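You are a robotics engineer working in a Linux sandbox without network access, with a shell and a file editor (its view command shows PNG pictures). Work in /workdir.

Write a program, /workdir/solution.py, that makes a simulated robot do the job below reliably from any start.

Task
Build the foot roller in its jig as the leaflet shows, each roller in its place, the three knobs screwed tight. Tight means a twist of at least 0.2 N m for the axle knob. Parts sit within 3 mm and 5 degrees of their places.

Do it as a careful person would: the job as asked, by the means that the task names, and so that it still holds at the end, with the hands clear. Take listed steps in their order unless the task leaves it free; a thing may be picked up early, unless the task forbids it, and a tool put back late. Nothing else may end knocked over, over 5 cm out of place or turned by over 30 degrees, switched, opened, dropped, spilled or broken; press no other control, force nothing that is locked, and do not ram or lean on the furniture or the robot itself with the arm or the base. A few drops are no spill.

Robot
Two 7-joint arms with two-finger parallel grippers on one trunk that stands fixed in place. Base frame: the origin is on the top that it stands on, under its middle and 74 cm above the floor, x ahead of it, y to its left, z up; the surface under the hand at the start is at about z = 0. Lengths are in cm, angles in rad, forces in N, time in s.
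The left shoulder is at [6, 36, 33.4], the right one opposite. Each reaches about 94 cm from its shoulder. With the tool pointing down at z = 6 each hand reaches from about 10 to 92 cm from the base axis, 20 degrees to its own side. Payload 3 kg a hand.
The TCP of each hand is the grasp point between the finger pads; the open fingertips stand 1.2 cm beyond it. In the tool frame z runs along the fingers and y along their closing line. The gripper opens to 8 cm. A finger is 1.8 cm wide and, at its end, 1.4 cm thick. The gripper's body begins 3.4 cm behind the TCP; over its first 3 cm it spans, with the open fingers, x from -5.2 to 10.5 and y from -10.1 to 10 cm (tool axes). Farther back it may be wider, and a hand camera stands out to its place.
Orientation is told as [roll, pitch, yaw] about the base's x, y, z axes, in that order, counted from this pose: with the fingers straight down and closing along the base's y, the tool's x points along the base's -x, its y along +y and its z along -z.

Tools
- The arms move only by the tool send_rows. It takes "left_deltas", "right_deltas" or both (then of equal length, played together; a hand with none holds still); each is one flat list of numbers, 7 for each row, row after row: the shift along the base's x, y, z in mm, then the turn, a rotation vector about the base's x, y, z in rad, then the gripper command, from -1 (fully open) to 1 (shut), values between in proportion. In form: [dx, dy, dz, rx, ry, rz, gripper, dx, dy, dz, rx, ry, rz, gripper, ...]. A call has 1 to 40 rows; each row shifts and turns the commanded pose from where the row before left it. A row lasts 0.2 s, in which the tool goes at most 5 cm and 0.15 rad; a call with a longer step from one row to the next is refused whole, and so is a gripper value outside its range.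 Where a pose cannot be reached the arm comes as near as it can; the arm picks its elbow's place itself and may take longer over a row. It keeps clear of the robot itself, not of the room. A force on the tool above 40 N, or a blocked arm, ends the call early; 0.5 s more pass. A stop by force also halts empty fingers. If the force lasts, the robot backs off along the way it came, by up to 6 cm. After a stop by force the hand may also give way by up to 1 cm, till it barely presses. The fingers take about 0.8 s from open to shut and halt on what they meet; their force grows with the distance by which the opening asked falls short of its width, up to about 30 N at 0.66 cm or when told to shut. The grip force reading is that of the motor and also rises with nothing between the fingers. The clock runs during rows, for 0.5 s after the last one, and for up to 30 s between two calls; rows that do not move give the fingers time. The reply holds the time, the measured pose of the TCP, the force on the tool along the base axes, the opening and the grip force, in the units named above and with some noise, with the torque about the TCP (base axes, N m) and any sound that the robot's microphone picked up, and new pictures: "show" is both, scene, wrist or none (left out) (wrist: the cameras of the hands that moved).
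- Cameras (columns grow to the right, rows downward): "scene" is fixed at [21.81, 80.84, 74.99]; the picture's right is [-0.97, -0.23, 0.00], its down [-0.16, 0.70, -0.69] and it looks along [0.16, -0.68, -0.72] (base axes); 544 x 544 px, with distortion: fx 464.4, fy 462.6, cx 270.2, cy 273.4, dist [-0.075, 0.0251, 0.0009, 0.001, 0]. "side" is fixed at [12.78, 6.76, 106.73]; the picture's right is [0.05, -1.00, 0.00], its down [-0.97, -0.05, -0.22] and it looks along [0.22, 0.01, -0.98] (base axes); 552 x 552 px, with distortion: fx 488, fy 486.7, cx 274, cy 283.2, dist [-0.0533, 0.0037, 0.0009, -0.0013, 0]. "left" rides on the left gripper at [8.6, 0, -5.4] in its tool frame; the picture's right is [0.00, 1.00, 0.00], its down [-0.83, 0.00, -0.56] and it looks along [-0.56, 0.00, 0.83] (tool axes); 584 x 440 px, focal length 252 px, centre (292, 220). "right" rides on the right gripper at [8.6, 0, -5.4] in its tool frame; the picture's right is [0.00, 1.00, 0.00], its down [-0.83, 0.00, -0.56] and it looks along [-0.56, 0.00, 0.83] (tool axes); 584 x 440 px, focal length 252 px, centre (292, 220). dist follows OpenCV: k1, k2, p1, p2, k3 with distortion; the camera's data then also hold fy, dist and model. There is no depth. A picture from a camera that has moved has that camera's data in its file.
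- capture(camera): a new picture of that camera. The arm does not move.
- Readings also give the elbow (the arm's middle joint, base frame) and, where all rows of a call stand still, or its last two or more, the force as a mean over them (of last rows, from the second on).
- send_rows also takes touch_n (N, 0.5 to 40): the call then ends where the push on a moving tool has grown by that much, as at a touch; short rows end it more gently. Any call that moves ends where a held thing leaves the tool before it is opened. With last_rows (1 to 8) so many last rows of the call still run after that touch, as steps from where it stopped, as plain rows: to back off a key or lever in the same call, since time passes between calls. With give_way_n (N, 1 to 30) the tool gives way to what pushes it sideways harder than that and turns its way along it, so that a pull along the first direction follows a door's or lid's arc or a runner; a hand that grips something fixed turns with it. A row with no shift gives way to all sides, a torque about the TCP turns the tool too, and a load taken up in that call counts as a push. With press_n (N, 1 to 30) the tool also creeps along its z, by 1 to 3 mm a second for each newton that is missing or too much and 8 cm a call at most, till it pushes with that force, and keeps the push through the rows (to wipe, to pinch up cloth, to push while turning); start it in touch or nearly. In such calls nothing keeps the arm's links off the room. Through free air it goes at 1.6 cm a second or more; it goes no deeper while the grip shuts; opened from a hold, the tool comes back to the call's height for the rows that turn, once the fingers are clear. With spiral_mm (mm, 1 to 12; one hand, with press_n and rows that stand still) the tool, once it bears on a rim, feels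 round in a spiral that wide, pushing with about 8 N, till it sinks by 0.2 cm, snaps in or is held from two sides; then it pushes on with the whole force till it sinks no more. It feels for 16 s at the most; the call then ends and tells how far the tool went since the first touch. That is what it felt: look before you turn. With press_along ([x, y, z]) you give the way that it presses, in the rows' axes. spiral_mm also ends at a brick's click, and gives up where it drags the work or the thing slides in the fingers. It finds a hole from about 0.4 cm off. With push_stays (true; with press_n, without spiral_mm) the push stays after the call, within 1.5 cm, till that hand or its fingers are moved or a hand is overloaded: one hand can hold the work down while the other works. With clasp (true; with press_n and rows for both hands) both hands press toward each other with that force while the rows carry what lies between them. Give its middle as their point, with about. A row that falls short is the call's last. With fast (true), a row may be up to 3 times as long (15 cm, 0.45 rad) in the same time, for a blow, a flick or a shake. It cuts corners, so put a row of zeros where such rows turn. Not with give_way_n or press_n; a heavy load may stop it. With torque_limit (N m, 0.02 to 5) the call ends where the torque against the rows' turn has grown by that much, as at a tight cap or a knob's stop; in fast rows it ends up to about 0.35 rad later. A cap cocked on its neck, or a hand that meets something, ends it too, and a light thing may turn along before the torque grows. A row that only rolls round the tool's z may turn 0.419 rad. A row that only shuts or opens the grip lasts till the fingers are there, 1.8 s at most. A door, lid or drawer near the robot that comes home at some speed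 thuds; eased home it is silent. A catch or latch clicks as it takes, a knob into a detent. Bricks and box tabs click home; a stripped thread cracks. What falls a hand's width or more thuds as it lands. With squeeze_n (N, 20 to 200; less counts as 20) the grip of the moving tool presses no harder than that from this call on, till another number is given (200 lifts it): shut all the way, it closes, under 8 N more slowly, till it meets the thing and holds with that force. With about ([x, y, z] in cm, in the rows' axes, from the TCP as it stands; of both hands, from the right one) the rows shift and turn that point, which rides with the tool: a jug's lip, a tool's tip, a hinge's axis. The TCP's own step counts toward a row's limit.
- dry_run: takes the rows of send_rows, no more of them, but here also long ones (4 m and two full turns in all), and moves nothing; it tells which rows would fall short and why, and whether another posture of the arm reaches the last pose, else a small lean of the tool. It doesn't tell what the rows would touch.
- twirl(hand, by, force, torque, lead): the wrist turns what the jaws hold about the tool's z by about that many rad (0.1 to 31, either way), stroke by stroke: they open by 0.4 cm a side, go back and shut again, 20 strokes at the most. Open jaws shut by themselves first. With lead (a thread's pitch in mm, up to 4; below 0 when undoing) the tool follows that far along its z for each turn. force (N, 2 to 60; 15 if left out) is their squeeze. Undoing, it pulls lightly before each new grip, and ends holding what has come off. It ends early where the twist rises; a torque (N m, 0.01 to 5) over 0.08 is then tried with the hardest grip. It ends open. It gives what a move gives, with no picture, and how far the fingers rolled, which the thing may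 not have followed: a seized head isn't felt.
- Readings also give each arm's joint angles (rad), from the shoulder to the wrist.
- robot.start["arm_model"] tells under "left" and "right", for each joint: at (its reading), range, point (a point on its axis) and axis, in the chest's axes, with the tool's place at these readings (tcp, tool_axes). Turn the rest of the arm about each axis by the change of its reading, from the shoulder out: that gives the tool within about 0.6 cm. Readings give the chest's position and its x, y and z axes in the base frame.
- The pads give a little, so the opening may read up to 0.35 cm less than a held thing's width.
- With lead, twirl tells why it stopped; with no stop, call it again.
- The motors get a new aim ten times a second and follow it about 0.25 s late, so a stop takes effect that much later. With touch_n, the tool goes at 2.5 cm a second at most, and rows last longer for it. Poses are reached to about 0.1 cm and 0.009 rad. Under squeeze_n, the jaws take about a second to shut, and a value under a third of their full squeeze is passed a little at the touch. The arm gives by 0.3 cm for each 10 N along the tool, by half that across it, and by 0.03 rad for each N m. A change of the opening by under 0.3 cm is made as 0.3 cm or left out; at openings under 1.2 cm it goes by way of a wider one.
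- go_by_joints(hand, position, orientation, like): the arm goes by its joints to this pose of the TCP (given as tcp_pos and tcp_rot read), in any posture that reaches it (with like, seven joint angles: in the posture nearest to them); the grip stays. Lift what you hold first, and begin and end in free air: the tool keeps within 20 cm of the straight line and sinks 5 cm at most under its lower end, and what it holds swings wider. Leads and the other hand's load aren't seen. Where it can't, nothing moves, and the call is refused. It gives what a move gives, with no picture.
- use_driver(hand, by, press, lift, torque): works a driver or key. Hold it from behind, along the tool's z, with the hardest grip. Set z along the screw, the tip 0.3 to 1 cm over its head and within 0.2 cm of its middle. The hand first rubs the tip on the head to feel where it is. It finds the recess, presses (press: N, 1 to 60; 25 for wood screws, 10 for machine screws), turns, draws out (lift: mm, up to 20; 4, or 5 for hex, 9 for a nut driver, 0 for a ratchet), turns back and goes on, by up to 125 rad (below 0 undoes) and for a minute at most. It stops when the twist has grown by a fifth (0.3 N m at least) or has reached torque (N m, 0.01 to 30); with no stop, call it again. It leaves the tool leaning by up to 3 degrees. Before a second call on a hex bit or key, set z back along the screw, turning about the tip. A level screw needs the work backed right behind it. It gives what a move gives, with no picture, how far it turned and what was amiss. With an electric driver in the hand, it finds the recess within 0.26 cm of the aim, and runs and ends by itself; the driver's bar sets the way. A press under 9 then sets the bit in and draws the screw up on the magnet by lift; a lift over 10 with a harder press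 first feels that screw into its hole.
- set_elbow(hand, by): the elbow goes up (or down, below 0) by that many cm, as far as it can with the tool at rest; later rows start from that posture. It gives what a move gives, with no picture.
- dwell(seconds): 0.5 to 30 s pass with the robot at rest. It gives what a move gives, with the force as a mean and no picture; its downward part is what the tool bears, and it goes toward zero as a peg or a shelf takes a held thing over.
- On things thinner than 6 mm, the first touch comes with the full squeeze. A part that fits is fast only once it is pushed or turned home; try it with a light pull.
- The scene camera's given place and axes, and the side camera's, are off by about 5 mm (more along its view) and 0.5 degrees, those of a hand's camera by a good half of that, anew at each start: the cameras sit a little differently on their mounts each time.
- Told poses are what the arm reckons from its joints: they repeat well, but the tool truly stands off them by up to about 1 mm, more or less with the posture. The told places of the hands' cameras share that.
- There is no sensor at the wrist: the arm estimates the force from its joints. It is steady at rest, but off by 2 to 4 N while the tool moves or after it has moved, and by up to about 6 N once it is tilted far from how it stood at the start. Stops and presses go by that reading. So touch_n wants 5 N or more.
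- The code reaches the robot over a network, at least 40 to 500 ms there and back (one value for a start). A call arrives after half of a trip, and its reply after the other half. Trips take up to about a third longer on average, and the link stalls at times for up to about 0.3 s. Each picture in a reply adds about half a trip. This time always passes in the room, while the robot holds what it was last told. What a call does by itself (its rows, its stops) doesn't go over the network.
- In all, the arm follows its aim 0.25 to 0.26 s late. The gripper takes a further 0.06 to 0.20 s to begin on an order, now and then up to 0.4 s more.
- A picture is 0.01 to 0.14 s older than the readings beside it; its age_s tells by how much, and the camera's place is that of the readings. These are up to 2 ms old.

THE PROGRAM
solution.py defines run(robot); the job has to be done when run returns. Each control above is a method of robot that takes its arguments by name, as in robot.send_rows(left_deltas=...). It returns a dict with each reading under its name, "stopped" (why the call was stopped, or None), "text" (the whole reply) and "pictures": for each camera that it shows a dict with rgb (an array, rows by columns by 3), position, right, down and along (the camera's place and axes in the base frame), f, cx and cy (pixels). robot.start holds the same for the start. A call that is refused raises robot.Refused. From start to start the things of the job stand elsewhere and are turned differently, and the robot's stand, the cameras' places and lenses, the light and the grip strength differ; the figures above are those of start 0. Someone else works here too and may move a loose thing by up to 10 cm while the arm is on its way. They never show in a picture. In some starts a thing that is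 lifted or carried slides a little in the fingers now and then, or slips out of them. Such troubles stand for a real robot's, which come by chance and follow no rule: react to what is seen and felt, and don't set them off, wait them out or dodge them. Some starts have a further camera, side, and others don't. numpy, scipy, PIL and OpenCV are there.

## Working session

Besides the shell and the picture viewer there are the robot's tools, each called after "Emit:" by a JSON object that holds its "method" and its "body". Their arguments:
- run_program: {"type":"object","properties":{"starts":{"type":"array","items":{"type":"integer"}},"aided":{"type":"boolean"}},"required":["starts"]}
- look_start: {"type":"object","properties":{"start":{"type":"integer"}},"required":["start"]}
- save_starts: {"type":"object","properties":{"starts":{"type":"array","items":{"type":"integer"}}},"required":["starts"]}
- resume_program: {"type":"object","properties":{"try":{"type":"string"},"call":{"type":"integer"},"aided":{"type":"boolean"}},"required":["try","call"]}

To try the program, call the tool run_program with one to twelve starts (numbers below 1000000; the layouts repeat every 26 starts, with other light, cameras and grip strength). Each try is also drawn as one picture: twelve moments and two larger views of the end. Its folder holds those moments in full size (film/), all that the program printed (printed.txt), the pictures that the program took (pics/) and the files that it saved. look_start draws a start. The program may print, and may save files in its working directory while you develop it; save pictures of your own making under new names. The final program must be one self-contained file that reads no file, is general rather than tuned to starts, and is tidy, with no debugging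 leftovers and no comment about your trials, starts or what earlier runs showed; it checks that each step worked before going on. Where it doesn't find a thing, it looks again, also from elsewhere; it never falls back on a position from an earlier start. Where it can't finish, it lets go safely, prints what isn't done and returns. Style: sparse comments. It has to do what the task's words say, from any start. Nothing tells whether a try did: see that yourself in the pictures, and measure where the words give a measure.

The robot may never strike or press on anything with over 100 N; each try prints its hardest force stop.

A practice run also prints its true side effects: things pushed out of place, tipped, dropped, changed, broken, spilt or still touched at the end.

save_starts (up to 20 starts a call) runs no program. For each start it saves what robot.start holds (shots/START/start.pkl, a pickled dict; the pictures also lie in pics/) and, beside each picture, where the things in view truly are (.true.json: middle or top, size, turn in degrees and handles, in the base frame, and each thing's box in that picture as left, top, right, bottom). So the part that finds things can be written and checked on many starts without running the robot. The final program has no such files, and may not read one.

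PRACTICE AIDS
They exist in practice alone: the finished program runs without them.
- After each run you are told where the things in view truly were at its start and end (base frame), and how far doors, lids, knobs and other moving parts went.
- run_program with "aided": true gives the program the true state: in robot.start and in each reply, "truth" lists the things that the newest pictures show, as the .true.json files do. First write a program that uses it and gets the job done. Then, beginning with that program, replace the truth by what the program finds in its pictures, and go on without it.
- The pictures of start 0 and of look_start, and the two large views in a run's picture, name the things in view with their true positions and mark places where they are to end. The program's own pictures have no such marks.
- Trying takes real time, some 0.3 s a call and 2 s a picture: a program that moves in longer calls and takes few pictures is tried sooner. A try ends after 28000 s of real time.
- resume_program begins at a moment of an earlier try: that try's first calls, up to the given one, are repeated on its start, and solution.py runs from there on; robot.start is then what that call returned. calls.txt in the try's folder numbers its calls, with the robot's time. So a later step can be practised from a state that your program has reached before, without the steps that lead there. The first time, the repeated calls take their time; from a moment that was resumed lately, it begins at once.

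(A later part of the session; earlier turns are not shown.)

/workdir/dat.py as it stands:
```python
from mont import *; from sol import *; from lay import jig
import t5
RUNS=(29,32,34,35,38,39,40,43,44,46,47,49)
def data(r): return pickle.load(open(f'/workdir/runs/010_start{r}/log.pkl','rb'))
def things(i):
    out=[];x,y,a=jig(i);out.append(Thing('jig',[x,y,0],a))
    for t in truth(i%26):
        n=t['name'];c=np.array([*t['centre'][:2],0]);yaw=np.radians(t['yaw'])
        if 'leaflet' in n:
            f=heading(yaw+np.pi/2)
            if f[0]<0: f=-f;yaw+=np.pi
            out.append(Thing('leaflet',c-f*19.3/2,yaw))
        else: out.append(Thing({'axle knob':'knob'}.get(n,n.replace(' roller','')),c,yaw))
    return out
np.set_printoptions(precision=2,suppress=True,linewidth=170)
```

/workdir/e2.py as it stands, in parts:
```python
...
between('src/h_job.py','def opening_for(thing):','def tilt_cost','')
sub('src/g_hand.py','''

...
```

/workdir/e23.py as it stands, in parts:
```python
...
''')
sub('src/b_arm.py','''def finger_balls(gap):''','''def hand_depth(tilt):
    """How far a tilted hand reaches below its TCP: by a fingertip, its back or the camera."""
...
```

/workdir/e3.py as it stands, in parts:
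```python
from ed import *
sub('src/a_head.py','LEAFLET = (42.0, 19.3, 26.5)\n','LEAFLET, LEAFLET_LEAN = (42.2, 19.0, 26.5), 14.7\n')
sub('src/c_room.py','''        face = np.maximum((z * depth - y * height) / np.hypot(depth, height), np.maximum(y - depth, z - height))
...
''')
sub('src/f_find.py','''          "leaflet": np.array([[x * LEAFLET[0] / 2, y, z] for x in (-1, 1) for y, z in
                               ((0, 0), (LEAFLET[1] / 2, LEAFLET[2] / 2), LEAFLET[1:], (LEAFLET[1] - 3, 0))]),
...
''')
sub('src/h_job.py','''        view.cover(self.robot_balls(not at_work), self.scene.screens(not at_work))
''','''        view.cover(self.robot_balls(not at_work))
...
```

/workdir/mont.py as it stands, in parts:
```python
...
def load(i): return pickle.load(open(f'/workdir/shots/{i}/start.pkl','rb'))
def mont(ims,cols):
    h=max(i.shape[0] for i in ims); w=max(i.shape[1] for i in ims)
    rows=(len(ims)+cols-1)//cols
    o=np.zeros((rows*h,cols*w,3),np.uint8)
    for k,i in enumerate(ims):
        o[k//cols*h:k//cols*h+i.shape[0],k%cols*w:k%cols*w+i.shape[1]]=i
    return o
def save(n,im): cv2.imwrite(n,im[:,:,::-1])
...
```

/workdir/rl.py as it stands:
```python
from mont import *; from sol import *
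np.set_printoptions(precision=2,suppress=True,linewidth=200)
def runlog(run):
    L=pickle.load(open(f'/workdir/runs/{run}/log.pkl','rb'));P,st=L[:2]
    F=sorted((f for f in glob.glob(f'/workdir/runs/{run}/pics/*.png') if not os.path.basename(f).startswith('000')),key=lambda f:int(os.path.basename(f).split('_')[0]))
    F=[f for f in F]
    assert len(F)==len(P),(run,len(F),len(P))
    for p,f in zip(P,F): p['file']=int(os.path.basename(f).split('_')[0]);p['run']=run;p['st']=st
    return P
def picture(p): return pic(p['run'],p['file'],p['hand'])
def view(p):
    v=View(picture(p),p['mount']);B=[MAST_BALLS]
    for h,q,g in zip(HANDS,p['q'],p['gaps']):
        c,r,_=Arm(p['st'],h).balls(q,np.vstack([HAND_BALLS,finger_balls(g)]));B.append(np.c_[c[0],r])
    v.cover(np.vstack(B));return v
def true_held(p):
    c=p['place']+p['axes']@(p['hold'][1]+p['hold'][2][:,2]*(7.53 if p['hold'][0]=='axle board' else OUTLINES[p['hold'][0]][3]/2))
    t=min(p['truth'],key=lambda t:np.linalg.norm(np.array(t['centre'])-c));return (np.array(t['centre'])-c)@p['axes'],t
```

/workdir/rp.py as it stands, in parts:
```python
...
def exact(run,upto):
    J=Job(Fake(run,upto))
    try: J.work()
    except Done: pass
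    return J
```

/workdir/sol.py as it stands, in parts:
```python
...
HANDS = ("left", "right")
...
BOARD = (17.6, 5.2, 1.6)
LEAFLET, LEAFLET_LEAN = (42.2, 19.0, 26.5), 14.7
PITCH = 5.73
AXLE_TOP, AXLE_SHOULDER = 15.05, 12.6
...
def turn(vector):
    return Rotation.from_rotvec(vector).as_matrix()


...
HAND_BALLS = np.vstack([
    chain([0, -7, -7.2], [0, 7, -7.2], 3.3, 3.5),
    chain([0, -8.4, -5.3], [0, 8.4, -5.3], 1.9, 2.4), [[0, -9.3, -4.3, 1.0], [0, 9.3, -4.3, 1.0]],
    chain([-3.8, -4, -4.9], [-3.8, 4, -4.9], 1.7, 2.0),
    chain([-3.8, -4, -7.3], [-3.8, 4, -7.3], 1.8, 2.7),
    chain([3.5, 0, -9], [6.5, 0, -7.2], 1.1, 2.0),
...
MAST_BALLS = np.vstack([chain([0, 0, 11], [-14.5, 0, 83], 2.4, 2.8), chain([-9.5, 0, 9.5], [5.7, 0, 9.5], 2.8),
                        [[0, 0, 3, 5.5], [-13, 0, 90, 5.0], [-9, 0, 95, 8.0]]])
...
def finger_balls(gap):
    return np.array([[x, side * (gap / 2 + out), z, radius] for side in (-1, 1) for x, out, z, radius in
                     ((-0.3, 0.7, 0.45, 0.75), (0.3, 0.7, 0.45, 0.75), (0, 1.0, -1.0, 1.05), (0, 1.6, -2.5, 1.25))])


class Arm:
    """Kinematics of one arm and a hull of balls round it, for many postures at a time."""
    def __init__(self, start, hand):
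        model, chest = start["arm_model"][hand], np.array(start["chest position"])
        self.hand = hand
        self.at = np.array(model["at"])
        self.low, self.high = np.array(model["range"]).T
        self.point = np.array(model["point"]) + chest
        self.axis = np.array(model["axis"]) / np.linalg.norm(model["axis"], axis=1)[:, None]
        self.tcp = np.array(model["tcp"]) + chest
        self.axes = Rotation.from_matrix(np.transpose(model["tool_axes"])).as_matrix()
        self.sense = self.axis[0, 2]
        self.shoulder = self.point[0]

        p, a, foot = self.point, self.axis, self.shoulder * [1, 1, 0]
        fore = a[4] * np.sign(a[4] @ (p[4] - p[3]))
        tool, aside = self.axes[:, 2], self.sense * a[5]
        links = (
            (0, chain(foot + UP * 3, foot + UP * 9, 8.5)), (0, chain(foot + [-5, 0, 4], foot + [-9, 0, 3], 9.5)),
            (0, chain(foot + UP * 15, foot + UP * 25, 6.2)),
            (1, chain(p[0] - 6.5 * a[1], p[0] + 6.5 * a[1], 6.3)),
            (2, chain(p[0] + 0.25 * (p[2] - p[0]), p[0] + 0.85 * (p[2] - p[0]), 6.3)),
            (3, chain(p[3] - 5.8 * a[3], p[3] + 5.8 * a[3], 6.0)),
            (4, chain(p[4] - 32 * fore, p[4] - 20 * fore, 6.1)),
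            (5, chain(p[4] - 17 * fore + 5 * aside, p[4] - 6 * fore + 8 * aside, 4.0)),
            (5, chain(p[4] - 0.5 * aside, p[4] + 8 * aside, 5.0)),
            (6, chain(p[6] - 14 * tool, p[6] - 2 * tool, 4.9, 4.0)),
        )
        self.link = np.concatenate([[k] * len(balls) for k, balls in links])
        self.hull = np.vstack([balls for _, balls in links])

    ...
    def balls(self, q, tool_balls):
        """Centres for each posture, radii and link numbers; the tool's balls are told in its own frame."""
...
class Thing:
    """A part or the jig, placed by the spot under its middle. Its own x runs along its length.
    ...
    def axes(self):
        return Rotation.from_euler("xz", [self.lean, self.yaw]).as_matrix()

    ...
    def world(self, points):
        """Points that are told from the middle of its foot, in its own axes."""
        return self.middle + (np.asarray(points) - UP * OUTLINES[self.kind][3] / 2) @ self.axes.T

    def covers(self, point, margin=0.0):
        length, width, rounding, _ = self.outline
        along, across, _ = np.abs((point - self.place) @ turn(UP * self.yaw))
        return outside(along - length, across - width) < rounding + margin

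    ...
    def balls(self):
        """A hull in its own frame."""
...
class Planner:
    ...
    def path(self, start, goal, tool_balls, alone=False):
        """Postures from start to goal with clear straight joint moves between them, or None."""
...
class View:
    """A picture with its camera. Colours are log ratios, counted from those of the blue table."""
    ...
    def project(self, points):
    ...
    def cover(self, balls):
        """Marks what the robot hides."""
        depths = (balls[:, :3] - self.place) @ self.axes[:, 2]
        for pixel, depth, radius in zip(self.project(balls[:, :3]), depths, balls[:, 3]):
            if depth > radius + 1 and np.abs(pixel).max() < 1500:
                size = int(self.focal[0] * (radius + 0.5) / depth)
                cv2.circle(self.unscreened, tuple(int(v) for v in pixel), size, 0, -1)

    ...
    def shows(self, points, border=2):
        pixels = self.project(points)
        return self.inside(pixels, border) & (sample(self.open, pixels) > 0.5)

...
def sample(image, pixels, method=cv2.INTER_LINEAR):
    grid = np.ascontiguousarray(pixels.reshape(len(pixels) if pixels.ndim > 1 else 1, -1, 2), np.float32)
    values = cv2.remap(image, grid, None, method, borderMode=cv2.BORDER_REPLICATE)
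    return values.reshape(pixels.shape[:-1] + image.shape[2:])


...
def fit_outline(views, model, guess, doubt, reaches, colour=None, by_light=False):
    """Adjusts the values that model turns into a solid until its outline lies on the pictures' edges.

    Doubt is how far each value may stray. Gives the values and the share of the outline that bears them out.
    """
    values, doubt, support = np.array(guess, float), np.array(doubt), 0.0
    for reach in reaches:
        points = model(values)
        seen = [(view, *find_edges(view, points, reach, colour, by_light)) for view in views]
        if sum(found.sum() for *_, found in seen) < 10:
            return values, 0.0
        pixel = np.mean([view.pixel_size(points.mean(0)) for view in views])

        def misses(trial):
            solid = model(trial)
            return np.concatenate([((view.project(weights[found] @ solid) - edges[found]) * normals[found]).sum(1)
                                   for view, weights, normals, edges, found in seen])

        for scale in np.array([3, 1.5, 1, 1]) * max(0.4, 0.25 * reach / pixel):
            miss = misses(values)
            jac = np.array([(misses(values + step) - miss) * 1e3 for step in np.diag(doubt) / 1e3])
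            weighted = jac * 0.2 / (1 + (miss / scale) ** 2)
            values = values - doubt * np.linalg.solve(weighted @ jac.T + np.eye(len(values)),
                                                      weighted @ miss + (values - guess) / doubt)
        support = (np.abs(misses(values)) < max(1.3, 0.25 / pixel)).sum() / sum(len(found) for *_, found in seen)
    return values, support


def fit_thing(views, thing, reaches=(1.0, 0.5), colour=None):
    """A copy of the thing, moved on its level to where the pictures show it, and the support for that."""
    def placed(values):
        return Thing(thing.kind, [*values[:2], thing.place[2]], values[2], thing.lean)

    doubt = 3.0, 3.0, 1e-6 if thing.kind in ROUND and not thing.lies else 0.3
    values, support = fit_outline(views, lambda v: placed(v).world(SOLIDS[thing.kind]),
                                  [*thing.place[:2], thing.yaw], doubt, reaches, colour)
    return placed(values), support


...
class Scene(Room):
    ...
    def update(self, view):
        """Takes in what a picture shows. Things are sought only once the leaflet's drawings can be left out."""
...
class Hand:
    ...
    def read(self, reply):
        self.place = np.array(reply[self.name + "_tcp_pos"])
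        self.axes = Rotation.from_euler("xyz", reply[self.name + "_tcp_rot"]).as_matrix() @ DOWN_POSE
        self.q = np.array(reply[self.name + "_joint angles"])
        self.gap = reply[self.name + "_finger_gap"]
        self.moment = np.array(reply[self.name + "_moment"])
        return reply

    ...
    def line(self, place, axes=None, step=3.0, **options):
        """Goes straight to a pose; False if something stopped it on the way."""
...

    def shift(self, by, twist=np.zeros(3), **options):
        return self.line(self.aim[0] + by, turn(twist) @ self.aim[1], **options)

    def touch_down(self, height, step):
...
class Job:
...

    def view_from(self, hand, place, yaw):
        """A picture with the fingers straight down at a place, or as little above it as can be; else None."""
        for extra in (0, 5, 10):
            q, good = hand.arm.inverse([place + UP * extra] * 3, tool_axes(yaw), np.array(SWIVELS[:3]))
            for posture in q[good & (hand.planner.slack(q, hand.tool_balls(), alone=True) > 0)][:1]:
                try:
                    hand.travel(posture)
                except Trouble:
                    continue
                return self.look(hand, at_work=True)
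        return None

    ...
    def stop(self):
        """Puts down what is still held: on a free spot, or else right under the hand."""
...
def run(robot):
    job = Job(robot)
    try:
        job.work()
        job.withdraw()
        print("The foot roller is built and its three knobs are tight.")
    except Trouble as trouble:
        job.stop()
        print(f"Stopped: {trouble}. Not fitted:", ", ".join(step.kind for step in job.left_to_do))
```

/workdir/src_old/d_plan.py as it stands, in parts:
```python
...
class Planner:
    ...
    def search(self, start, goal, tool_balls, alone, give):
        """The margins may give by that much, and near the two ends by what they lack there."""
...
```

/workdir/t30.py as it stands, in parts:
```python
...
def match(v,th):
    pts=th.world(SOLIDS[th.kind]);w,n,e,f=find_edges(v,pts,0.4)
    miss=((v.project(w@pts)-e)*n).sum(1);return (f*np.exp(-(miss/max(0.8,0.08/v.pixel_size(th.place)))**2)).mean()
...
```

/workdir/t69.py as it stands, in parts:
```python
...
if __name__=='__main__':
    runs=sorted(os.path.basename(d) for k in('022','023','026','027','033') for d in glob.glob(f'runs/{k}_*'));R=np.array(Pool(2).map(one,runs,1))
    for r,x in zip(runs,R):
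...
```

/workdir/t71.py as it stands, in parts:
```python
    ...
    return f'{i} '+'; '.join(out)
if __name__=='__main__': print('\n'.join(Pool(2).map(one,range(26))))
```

```bash
cd /workdir && cat > t72.py <<'E'
from rl import *
from multiprocessing import Pool
import dat
def one(i):
    L=[t for t in dat.things(i) if t.kind=='leaflet'][0]
    V=[View(p) for p in load(i)['pictures'].values()]
    st=load(i);B=[MAST_BALLS]
    for h in HANDS:
        c,r,_=Arm(st,h).balls(np.array(st[h+'_joint angles']),np.vstack([HAND_BALLS,finger_balls(8)]));B.append(np.c_[c[0],r])
    for v in V: v.cover(np.vstack(B))
    runs=[d for k in('034','033','026','023','022') for d in glob.glob(f'runs/{k}_*') if int(d.split('start')[1])%26==i][:1]
    for d in runs:
        V+=[view(p) for p in runlog(os.path.basename(d)) if p['tag'] in('survey','view_from') and p['n']<60]
    x,s=np.meshgrid(np.linspace(-21,21,630),np.linspace(1,0,450))
    G=L.world(np.stack([x,s*14.9,s*26.5],-1));n=L.axes@np.array([0,-26.5,14.9])/30.4
    best=None
    sub=G[60:340:8,::8].reshape(-1,3)
    for v in V:
        ray=v.place-sub;d=np.linalg.norm(ray,axis=1);q=(v.shows(sub)*np.sqrt(np.clip(ray@n/d,0,1))*v.focal[0]/d)
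        sc=q.mean()*(v.shows(sub).mean())**2
        if best is None or sc>best[0]: best=sc,v
    im=sample(best[1].rgb,best[1].project(G)).astype(np.uint8).copy()
    cv2.putText(im,str(i),(590,75),0,0.8,(255,0,0),2);return im,bool(runs)
if __name__=='__main__':
    R=Pool(2).map(one,range(26));print([i for i,r in enumerate(R) if not r[1]])
    pickle.dump([r[0] for r in R],open('v/leafims.pkl','wb'))
    save('v/a.png',mont([cv2.resize(r[0][50:310],None,fx=.6,fy=.6,interpolation=cv2.INTER_AREA) for r in R],4))
E
python3 t72.py
```

```text
[12]
```

View /workdir/v/a.png

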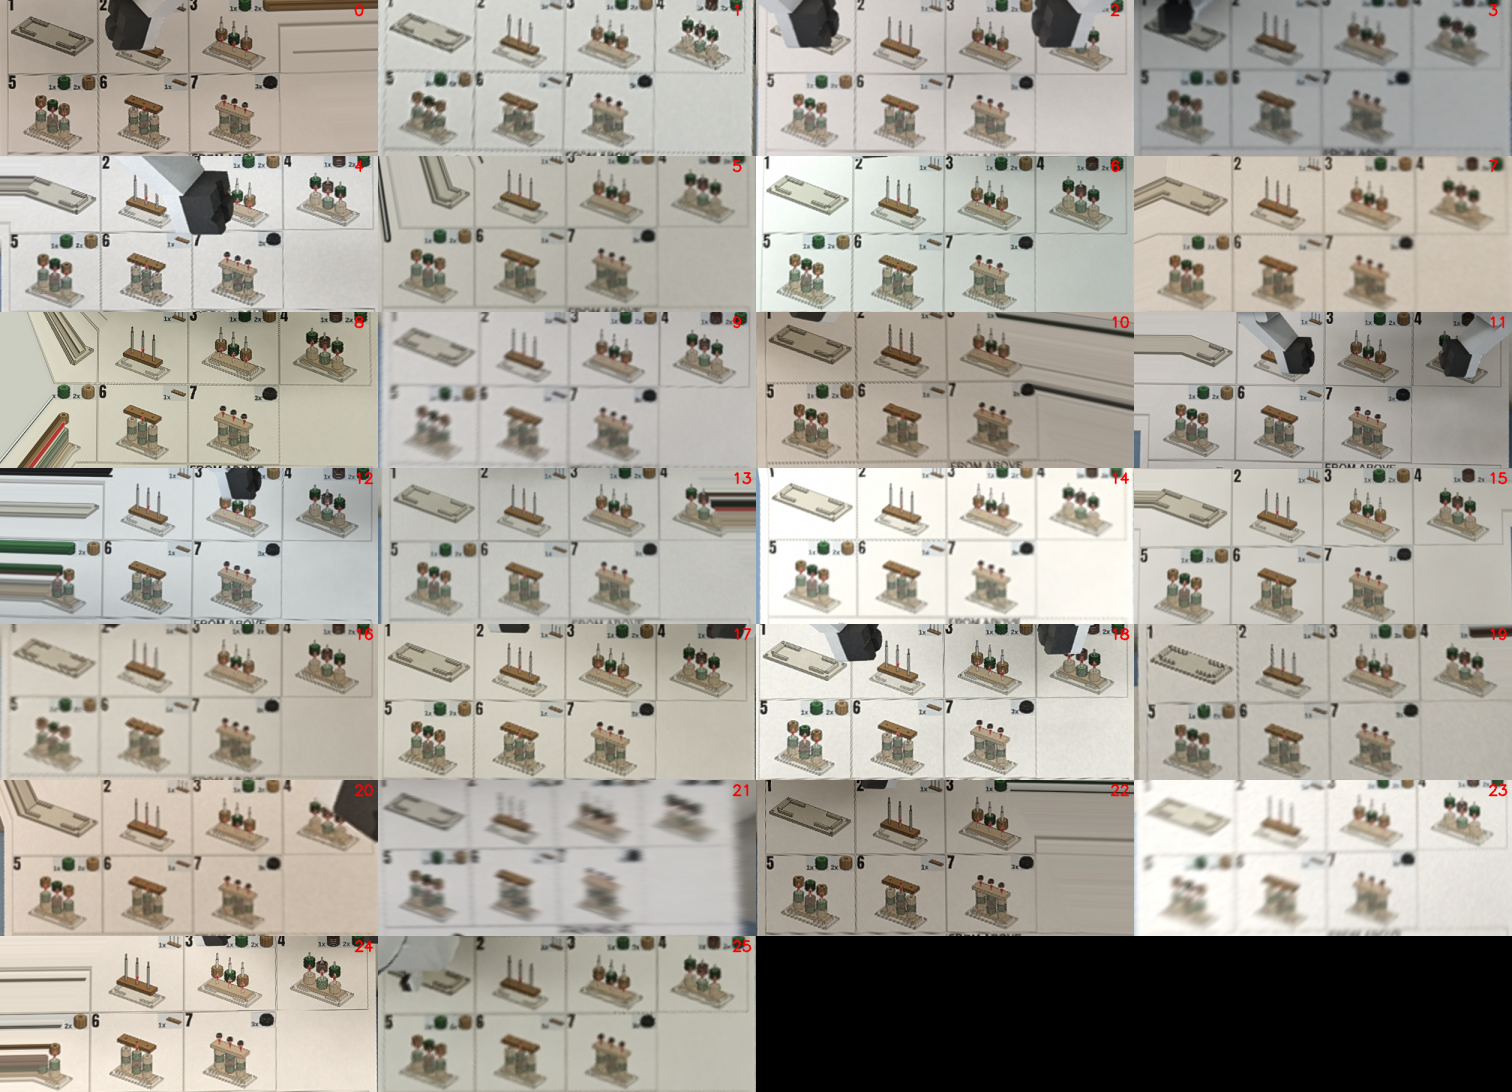

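```bash
cd /workdir && cat > t73.py <<'E'
from rl import *
import re,collections
rows=[];nr=0
for d in sorted(x for k in('022','023','026','033','034') for x in glob.glob(f'runs/{k}_*')):
    run=os.path.basename(d);nr+=1
    L=pickle.load(open(d+'/log.pkl','rb'))[0];jig=[p['jig'] for p in L if p['jig']][0];J=Thing('jig',*jig)
    lines=open(d+'/out.txt').read().split('\n')
    for i,l in enumerate(lines):
        m=re.match(r'Trying again: the (.*) part slipped',l)
        if m:
            prev=[x for x in lines[max(0,i-4):i] if 'left the tool' in x or 'gap 0.0' in x]
            if not prev: rows.append((run,m[1],None));continue
            p=np.array([float(v) for v in re.search(r'\} \[([^\]]*)\]',prev[-1])[1].split()])
            rel=(p-J.place)@J.axes
            rows.append((run,m[1],rel))
print(nr,'runs',len(rows),'slips',collections.Counter(r[1] for r in rows))
for r in rows:
    if r[2] is None or J.__class__('jig',[0,0,0]).covers(r[2]*[1,1,0],4): print(*r)
E
python3 t73.py
```

```text
54 runs 44 slips Counter({'studded': 17, 'fluted': 14, 'axle board': 6, 'knob': 3, 'side board': 3, 'ridged': 1})
023_start25 knob [ 0.11 -0.23 18.93]
023_start25 knob [-0.13 -0.01 18.71]
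023_start41 fluted None
026_start53 knob None
```

```bash
cd /workdir && python3 - <<'E'
import ast,re,collections,glob,pickle
s=open('sol.py').read();T=ast.parse(s)
loads=collections.Counter();stores=set()
for n in ast.walk(T):
    if isinstance(n,ast.Name): (loads.update([n.id]) if isinstance(n.ctx,ast.Load) else stores.add(n.id))
    elif isinstance(n,ast.Attribute): (loads.update(['.'+n.attr]) if isinstance(n.ctx,ast.Load) else stores.add('.'+n.attr))
print('never read',[x for x in stores if not loads[x]])
print('never called',[n.name for n in ast.walk(T) if isinstance(n,ast.FunctionDef) and not loads[n.name] and not loads['.'+n.name]])
for f in ast.walk(T):
    if isinstance(f,ast.FunctionDef):
        L={n.id for n in ast.walk(f) if isinstance(n,ast.Name) and isinstance(n.ctx,ast.Load)}
        S={n.id for n in ast.walk(f) if isinstance(n,ast.Name) and isinstance(n.ctx,ast.Store)}|{a.arg for a in f.args.args}
        u=S-L-{'_','self'}
        if u: print('unused in',f.name,u)
        d=[a.arg for a in f.args.args[len(f.args.args)-len(f.args.defaults):]]
        if d: print('   defaults',f.name,d,'calls',len(re.findall(r'\b'+f.name+r'\(',s))-1)
snd=collections.Counter()
for d in glob.glob('runs/03[34]_*'):
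    for c in pickle.load(open(d+'/calls.pkl','rb')):
        for k,v in c[4].items():
            if 'sound' in k or 'heard' in k: snd[(c[1],str(v)[:60])]+=1
print(snd)
E
grep -n "fit_thing(\|\.shift(.*,\|wall_distance(\|\.hull(" sol.py | cut -c1-150; grep -n "#" sol.py | cut -c1-140
```

```text
never read ['_', '.moment', '.hand']
never called []
   defaults wrap ['period'] calls 9
   defaults tool_axes ['tilt'] calls 6
   defaults chain ['spacing'] calls 19
   defaults sample ['method'] calls 11
   defaults find_edges ['colour', 'by_light'] calls 2
   defaults fit_outline ['colour', 'by_light'] calls 3
   defaults fit_thing ['reaches', 'colour'] calls 6
   defaults fit_round ['reaches'] calls 2
   defaults patch ['centre', 'rounding', 'size'] calls 10
   defaults inverse ['swivel', 'seed'] calls 4
   defaults __init__ ['yaw', 'lean'] calls 10
   defaults covers ['margin'] calls 8
   defaults prisms ['handled'] calls 2
   defaults distance ['without'] calls 4
   defaults slack ['close', 'without', 'alone'] calls 7
   defaults approach ['without', 'costs'] calls 3
   defaults free_nodes ['roll', 'alone'] calls 3
   defaults path ['alone'] calls 3
   defaults __init__ ['mount'] calls 10
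   defaults inside ['border'] calls 2
   defaults shows ['border'] calls 7
   defaults tool_balls ['loaded'] calls 12
   defaults hull ['q', 'loaded'] calls 4
   defaults rows ['shift', 'twist', 'count'] calls 3
   defaults line ['axes', 'step'] calls 15
   defaults shift ['twist'] calls 9
   defaults travel ['then', 'polite'] calls 4
   defaults robot_balls ['loaded'] calls 3
   defaults look ['at_work'] calls 6
   defaults look_round ['near', 'count'] calls 3
   defaults grasp ['tilt'] calls 1
   defaults choose ['tilts'] calls 5
   defaults recover ['trouble'] calls 2
Counter({('go_by_joints', 'thud'): 3, ('send_rows', 'thud'): 1})
285:    def wall_distance(self, points):
340:            (self.room.wall_distance(limbs) - girth).min(1) - 1.5,
621:def fit_thing(views, thing, reaches=(1.0, 0.5), colour=None):
641:    jig = fit_thing(views[:2], jig, (2.0, 1.0))[0]
674:        thing, support = fit_thing([view], Thing(guess.kind, guess.place, yaw, lean), reaches)
746:            thing, support = fit_thing([view], Thing("axle board", place, yaw, TOPPLED), (2.0, 1.0, 0.5))
788:        thing, support = fit_round(view, guess) if guess.kind in ROUND else fit_thing([view], guess)
821:    return fit_thing(views, best[1], (3.0, 1.5, 0.8))[0]
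1043:            if self.shift(UP * (height - self.held_place()[2]), step=step, touch_n=force):
1076:                self.shift(-left * axes[:, 2])
1127:            self.other.avoid(self.hull(np.vstack([*swept, goal, *then])))
1128:        self.planner.other = self.other.hull()
1147:        self.planner.other = self.other.hull()
1211:        return np.vstack([MAST_BALLS, *(hand.hull(loaded=loaded) for hand in self.hands)])
1245:            for hand, posture, cells in self.vantages(interest * unseen * (self.scene.wall_distance(CELLS) > -12)):
1266:            hand.shift(UP * max(0.0, 37 - hand.place[2]))
1365:            found, support = fit_thing([view], thing, (0.8, 0.4))
1426:        from_walls = self.scene.wall_distance(spots)
16:# The leaflet's order: three layers of rollers, each told from one end of the row to the other.
22:# Sizes in cm.
31:# The lean of an axle board that has toppled onto a long edge and the tips of its axles.
189:# Half length, half width, rounding and height of each outline.
305:# A straight way in along the fingers: its end, where it begins, and the postures on it.
367:                # Near a stretched wrist the robot would swing its elbow round by itself.
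395:        # The slack that is asked for grows with the distance from the two ends, up to a wish.
893:# How each part is taken: the TCP's height over its foot, the opening, and the widths that mean it is held.
898:# The tilts at which the hand still clears the table when it sets a part down.
1163:# A step puts a part of this kind over that axle (-1, 0 or 1), with its foot at that height.
1171:# A knob that is stiff before it has turned this far is not yet down on the board.
1174:# How far off its place each part may come down and still go in.
1220:    # Finding things
1319:    # Taking parts
1506:    # Building
1535:                # It swings in the fingers toward the end that has landed on the fence.
1574:        # The thread may have drawn the knob in, and the arm must not pull on it.
1650:            # What slips on its axle may still get to its place.
```

```bash
cd /workdir && cat > e4.py <<'E'
from ed import *
sub('src/g_hand.py','''        self.moment = np.array(reply[self.name + "_moment"])\n''','')
sub('src/b_arm.py','''        self.hand = hand\n''','')
sub('src/f_find.py','def fit_thing(views, thing, reaches=(1.0, 0.5), colour=None):','def fit_thing(views, thing, reaches=(1.0, 0.5)):')
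sub('src/f_find.py','[*thing.place[:2], thing.yaw], doubt, reaches, colour)','[*thing.place[:2], thing.yaw], doubt, reaches)')
sub('src/g_hand.py','''    def shift(self, by, twist=np.zeros(3), **options):
        return self.line(self.aim[0] + by, turn(twist) @ self.aim[1], **options)
''','''    def shift(self, by, **options):
        return self.line(self.aim[0] + by, **options)
''')
sub('src/a_head.py','LEAFLET, LEAFLET_LEAN = (42.2, 19.0, 26.5), 14.7\n','LEAFLET, LEAFLET_OVERHANG = (42.2, 19.0, 26.5), 14.7\n'.replace('OVERHANG','LEAN'))
sub('src/h_job.py','''    except Trouble as trouble:
        job.stop()
        print(f"Stopped: {trouble}. Not fitted:", ", ".join(step.kind for step in job.left_to_do))''','''    except Exception as trouble:
        print(f"Stopped: {trouble}. Not fitted:", ", ".join(step.kind for step in job.left_to_do))
        job.stop()''')
E
python3 e4.py; sh mk.sh; awk 'length>120' sol.py | wc -l; tail -14 sol.py; cat > t74.py <<'E'
from rp import *
for run in sys.argv[1:]:
    J=exact(run,10**6);print(run,len(J.left_to_do),J.robot.n)
E
python3 t74.py 034_start113 034_start124 | tail; cp sol.py solution.py; cp -r src src_035; wc -l solution.py; grep -c "open(" solution.py
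```

```text
0
                    hand.touch_down(0.0, 0.5)
                    hand.let_go()
                    hand.shift(UP * 8)


def run(robot):
    job = Job(robot)
    try:
        job.work()
        job.withdraw()
        print("The foot roller is built and its three knobs are tight.")
    except Exception as trouble:
        print(f"Stopped: {trouble}. Not fitted:", ", ".join(step.kind for step in job.left_to_do))
        job.stop()
Trying again: the axle board part slipped out of the fingers.
Trying again: the side board part slipped out of the fingers.
034_start113 0 504
Trying again: the studded part slipped out of the fingers.
Trying again: the side board part slipped out of the fingers.
034_start124 0 471
1743 solution.py
0
```

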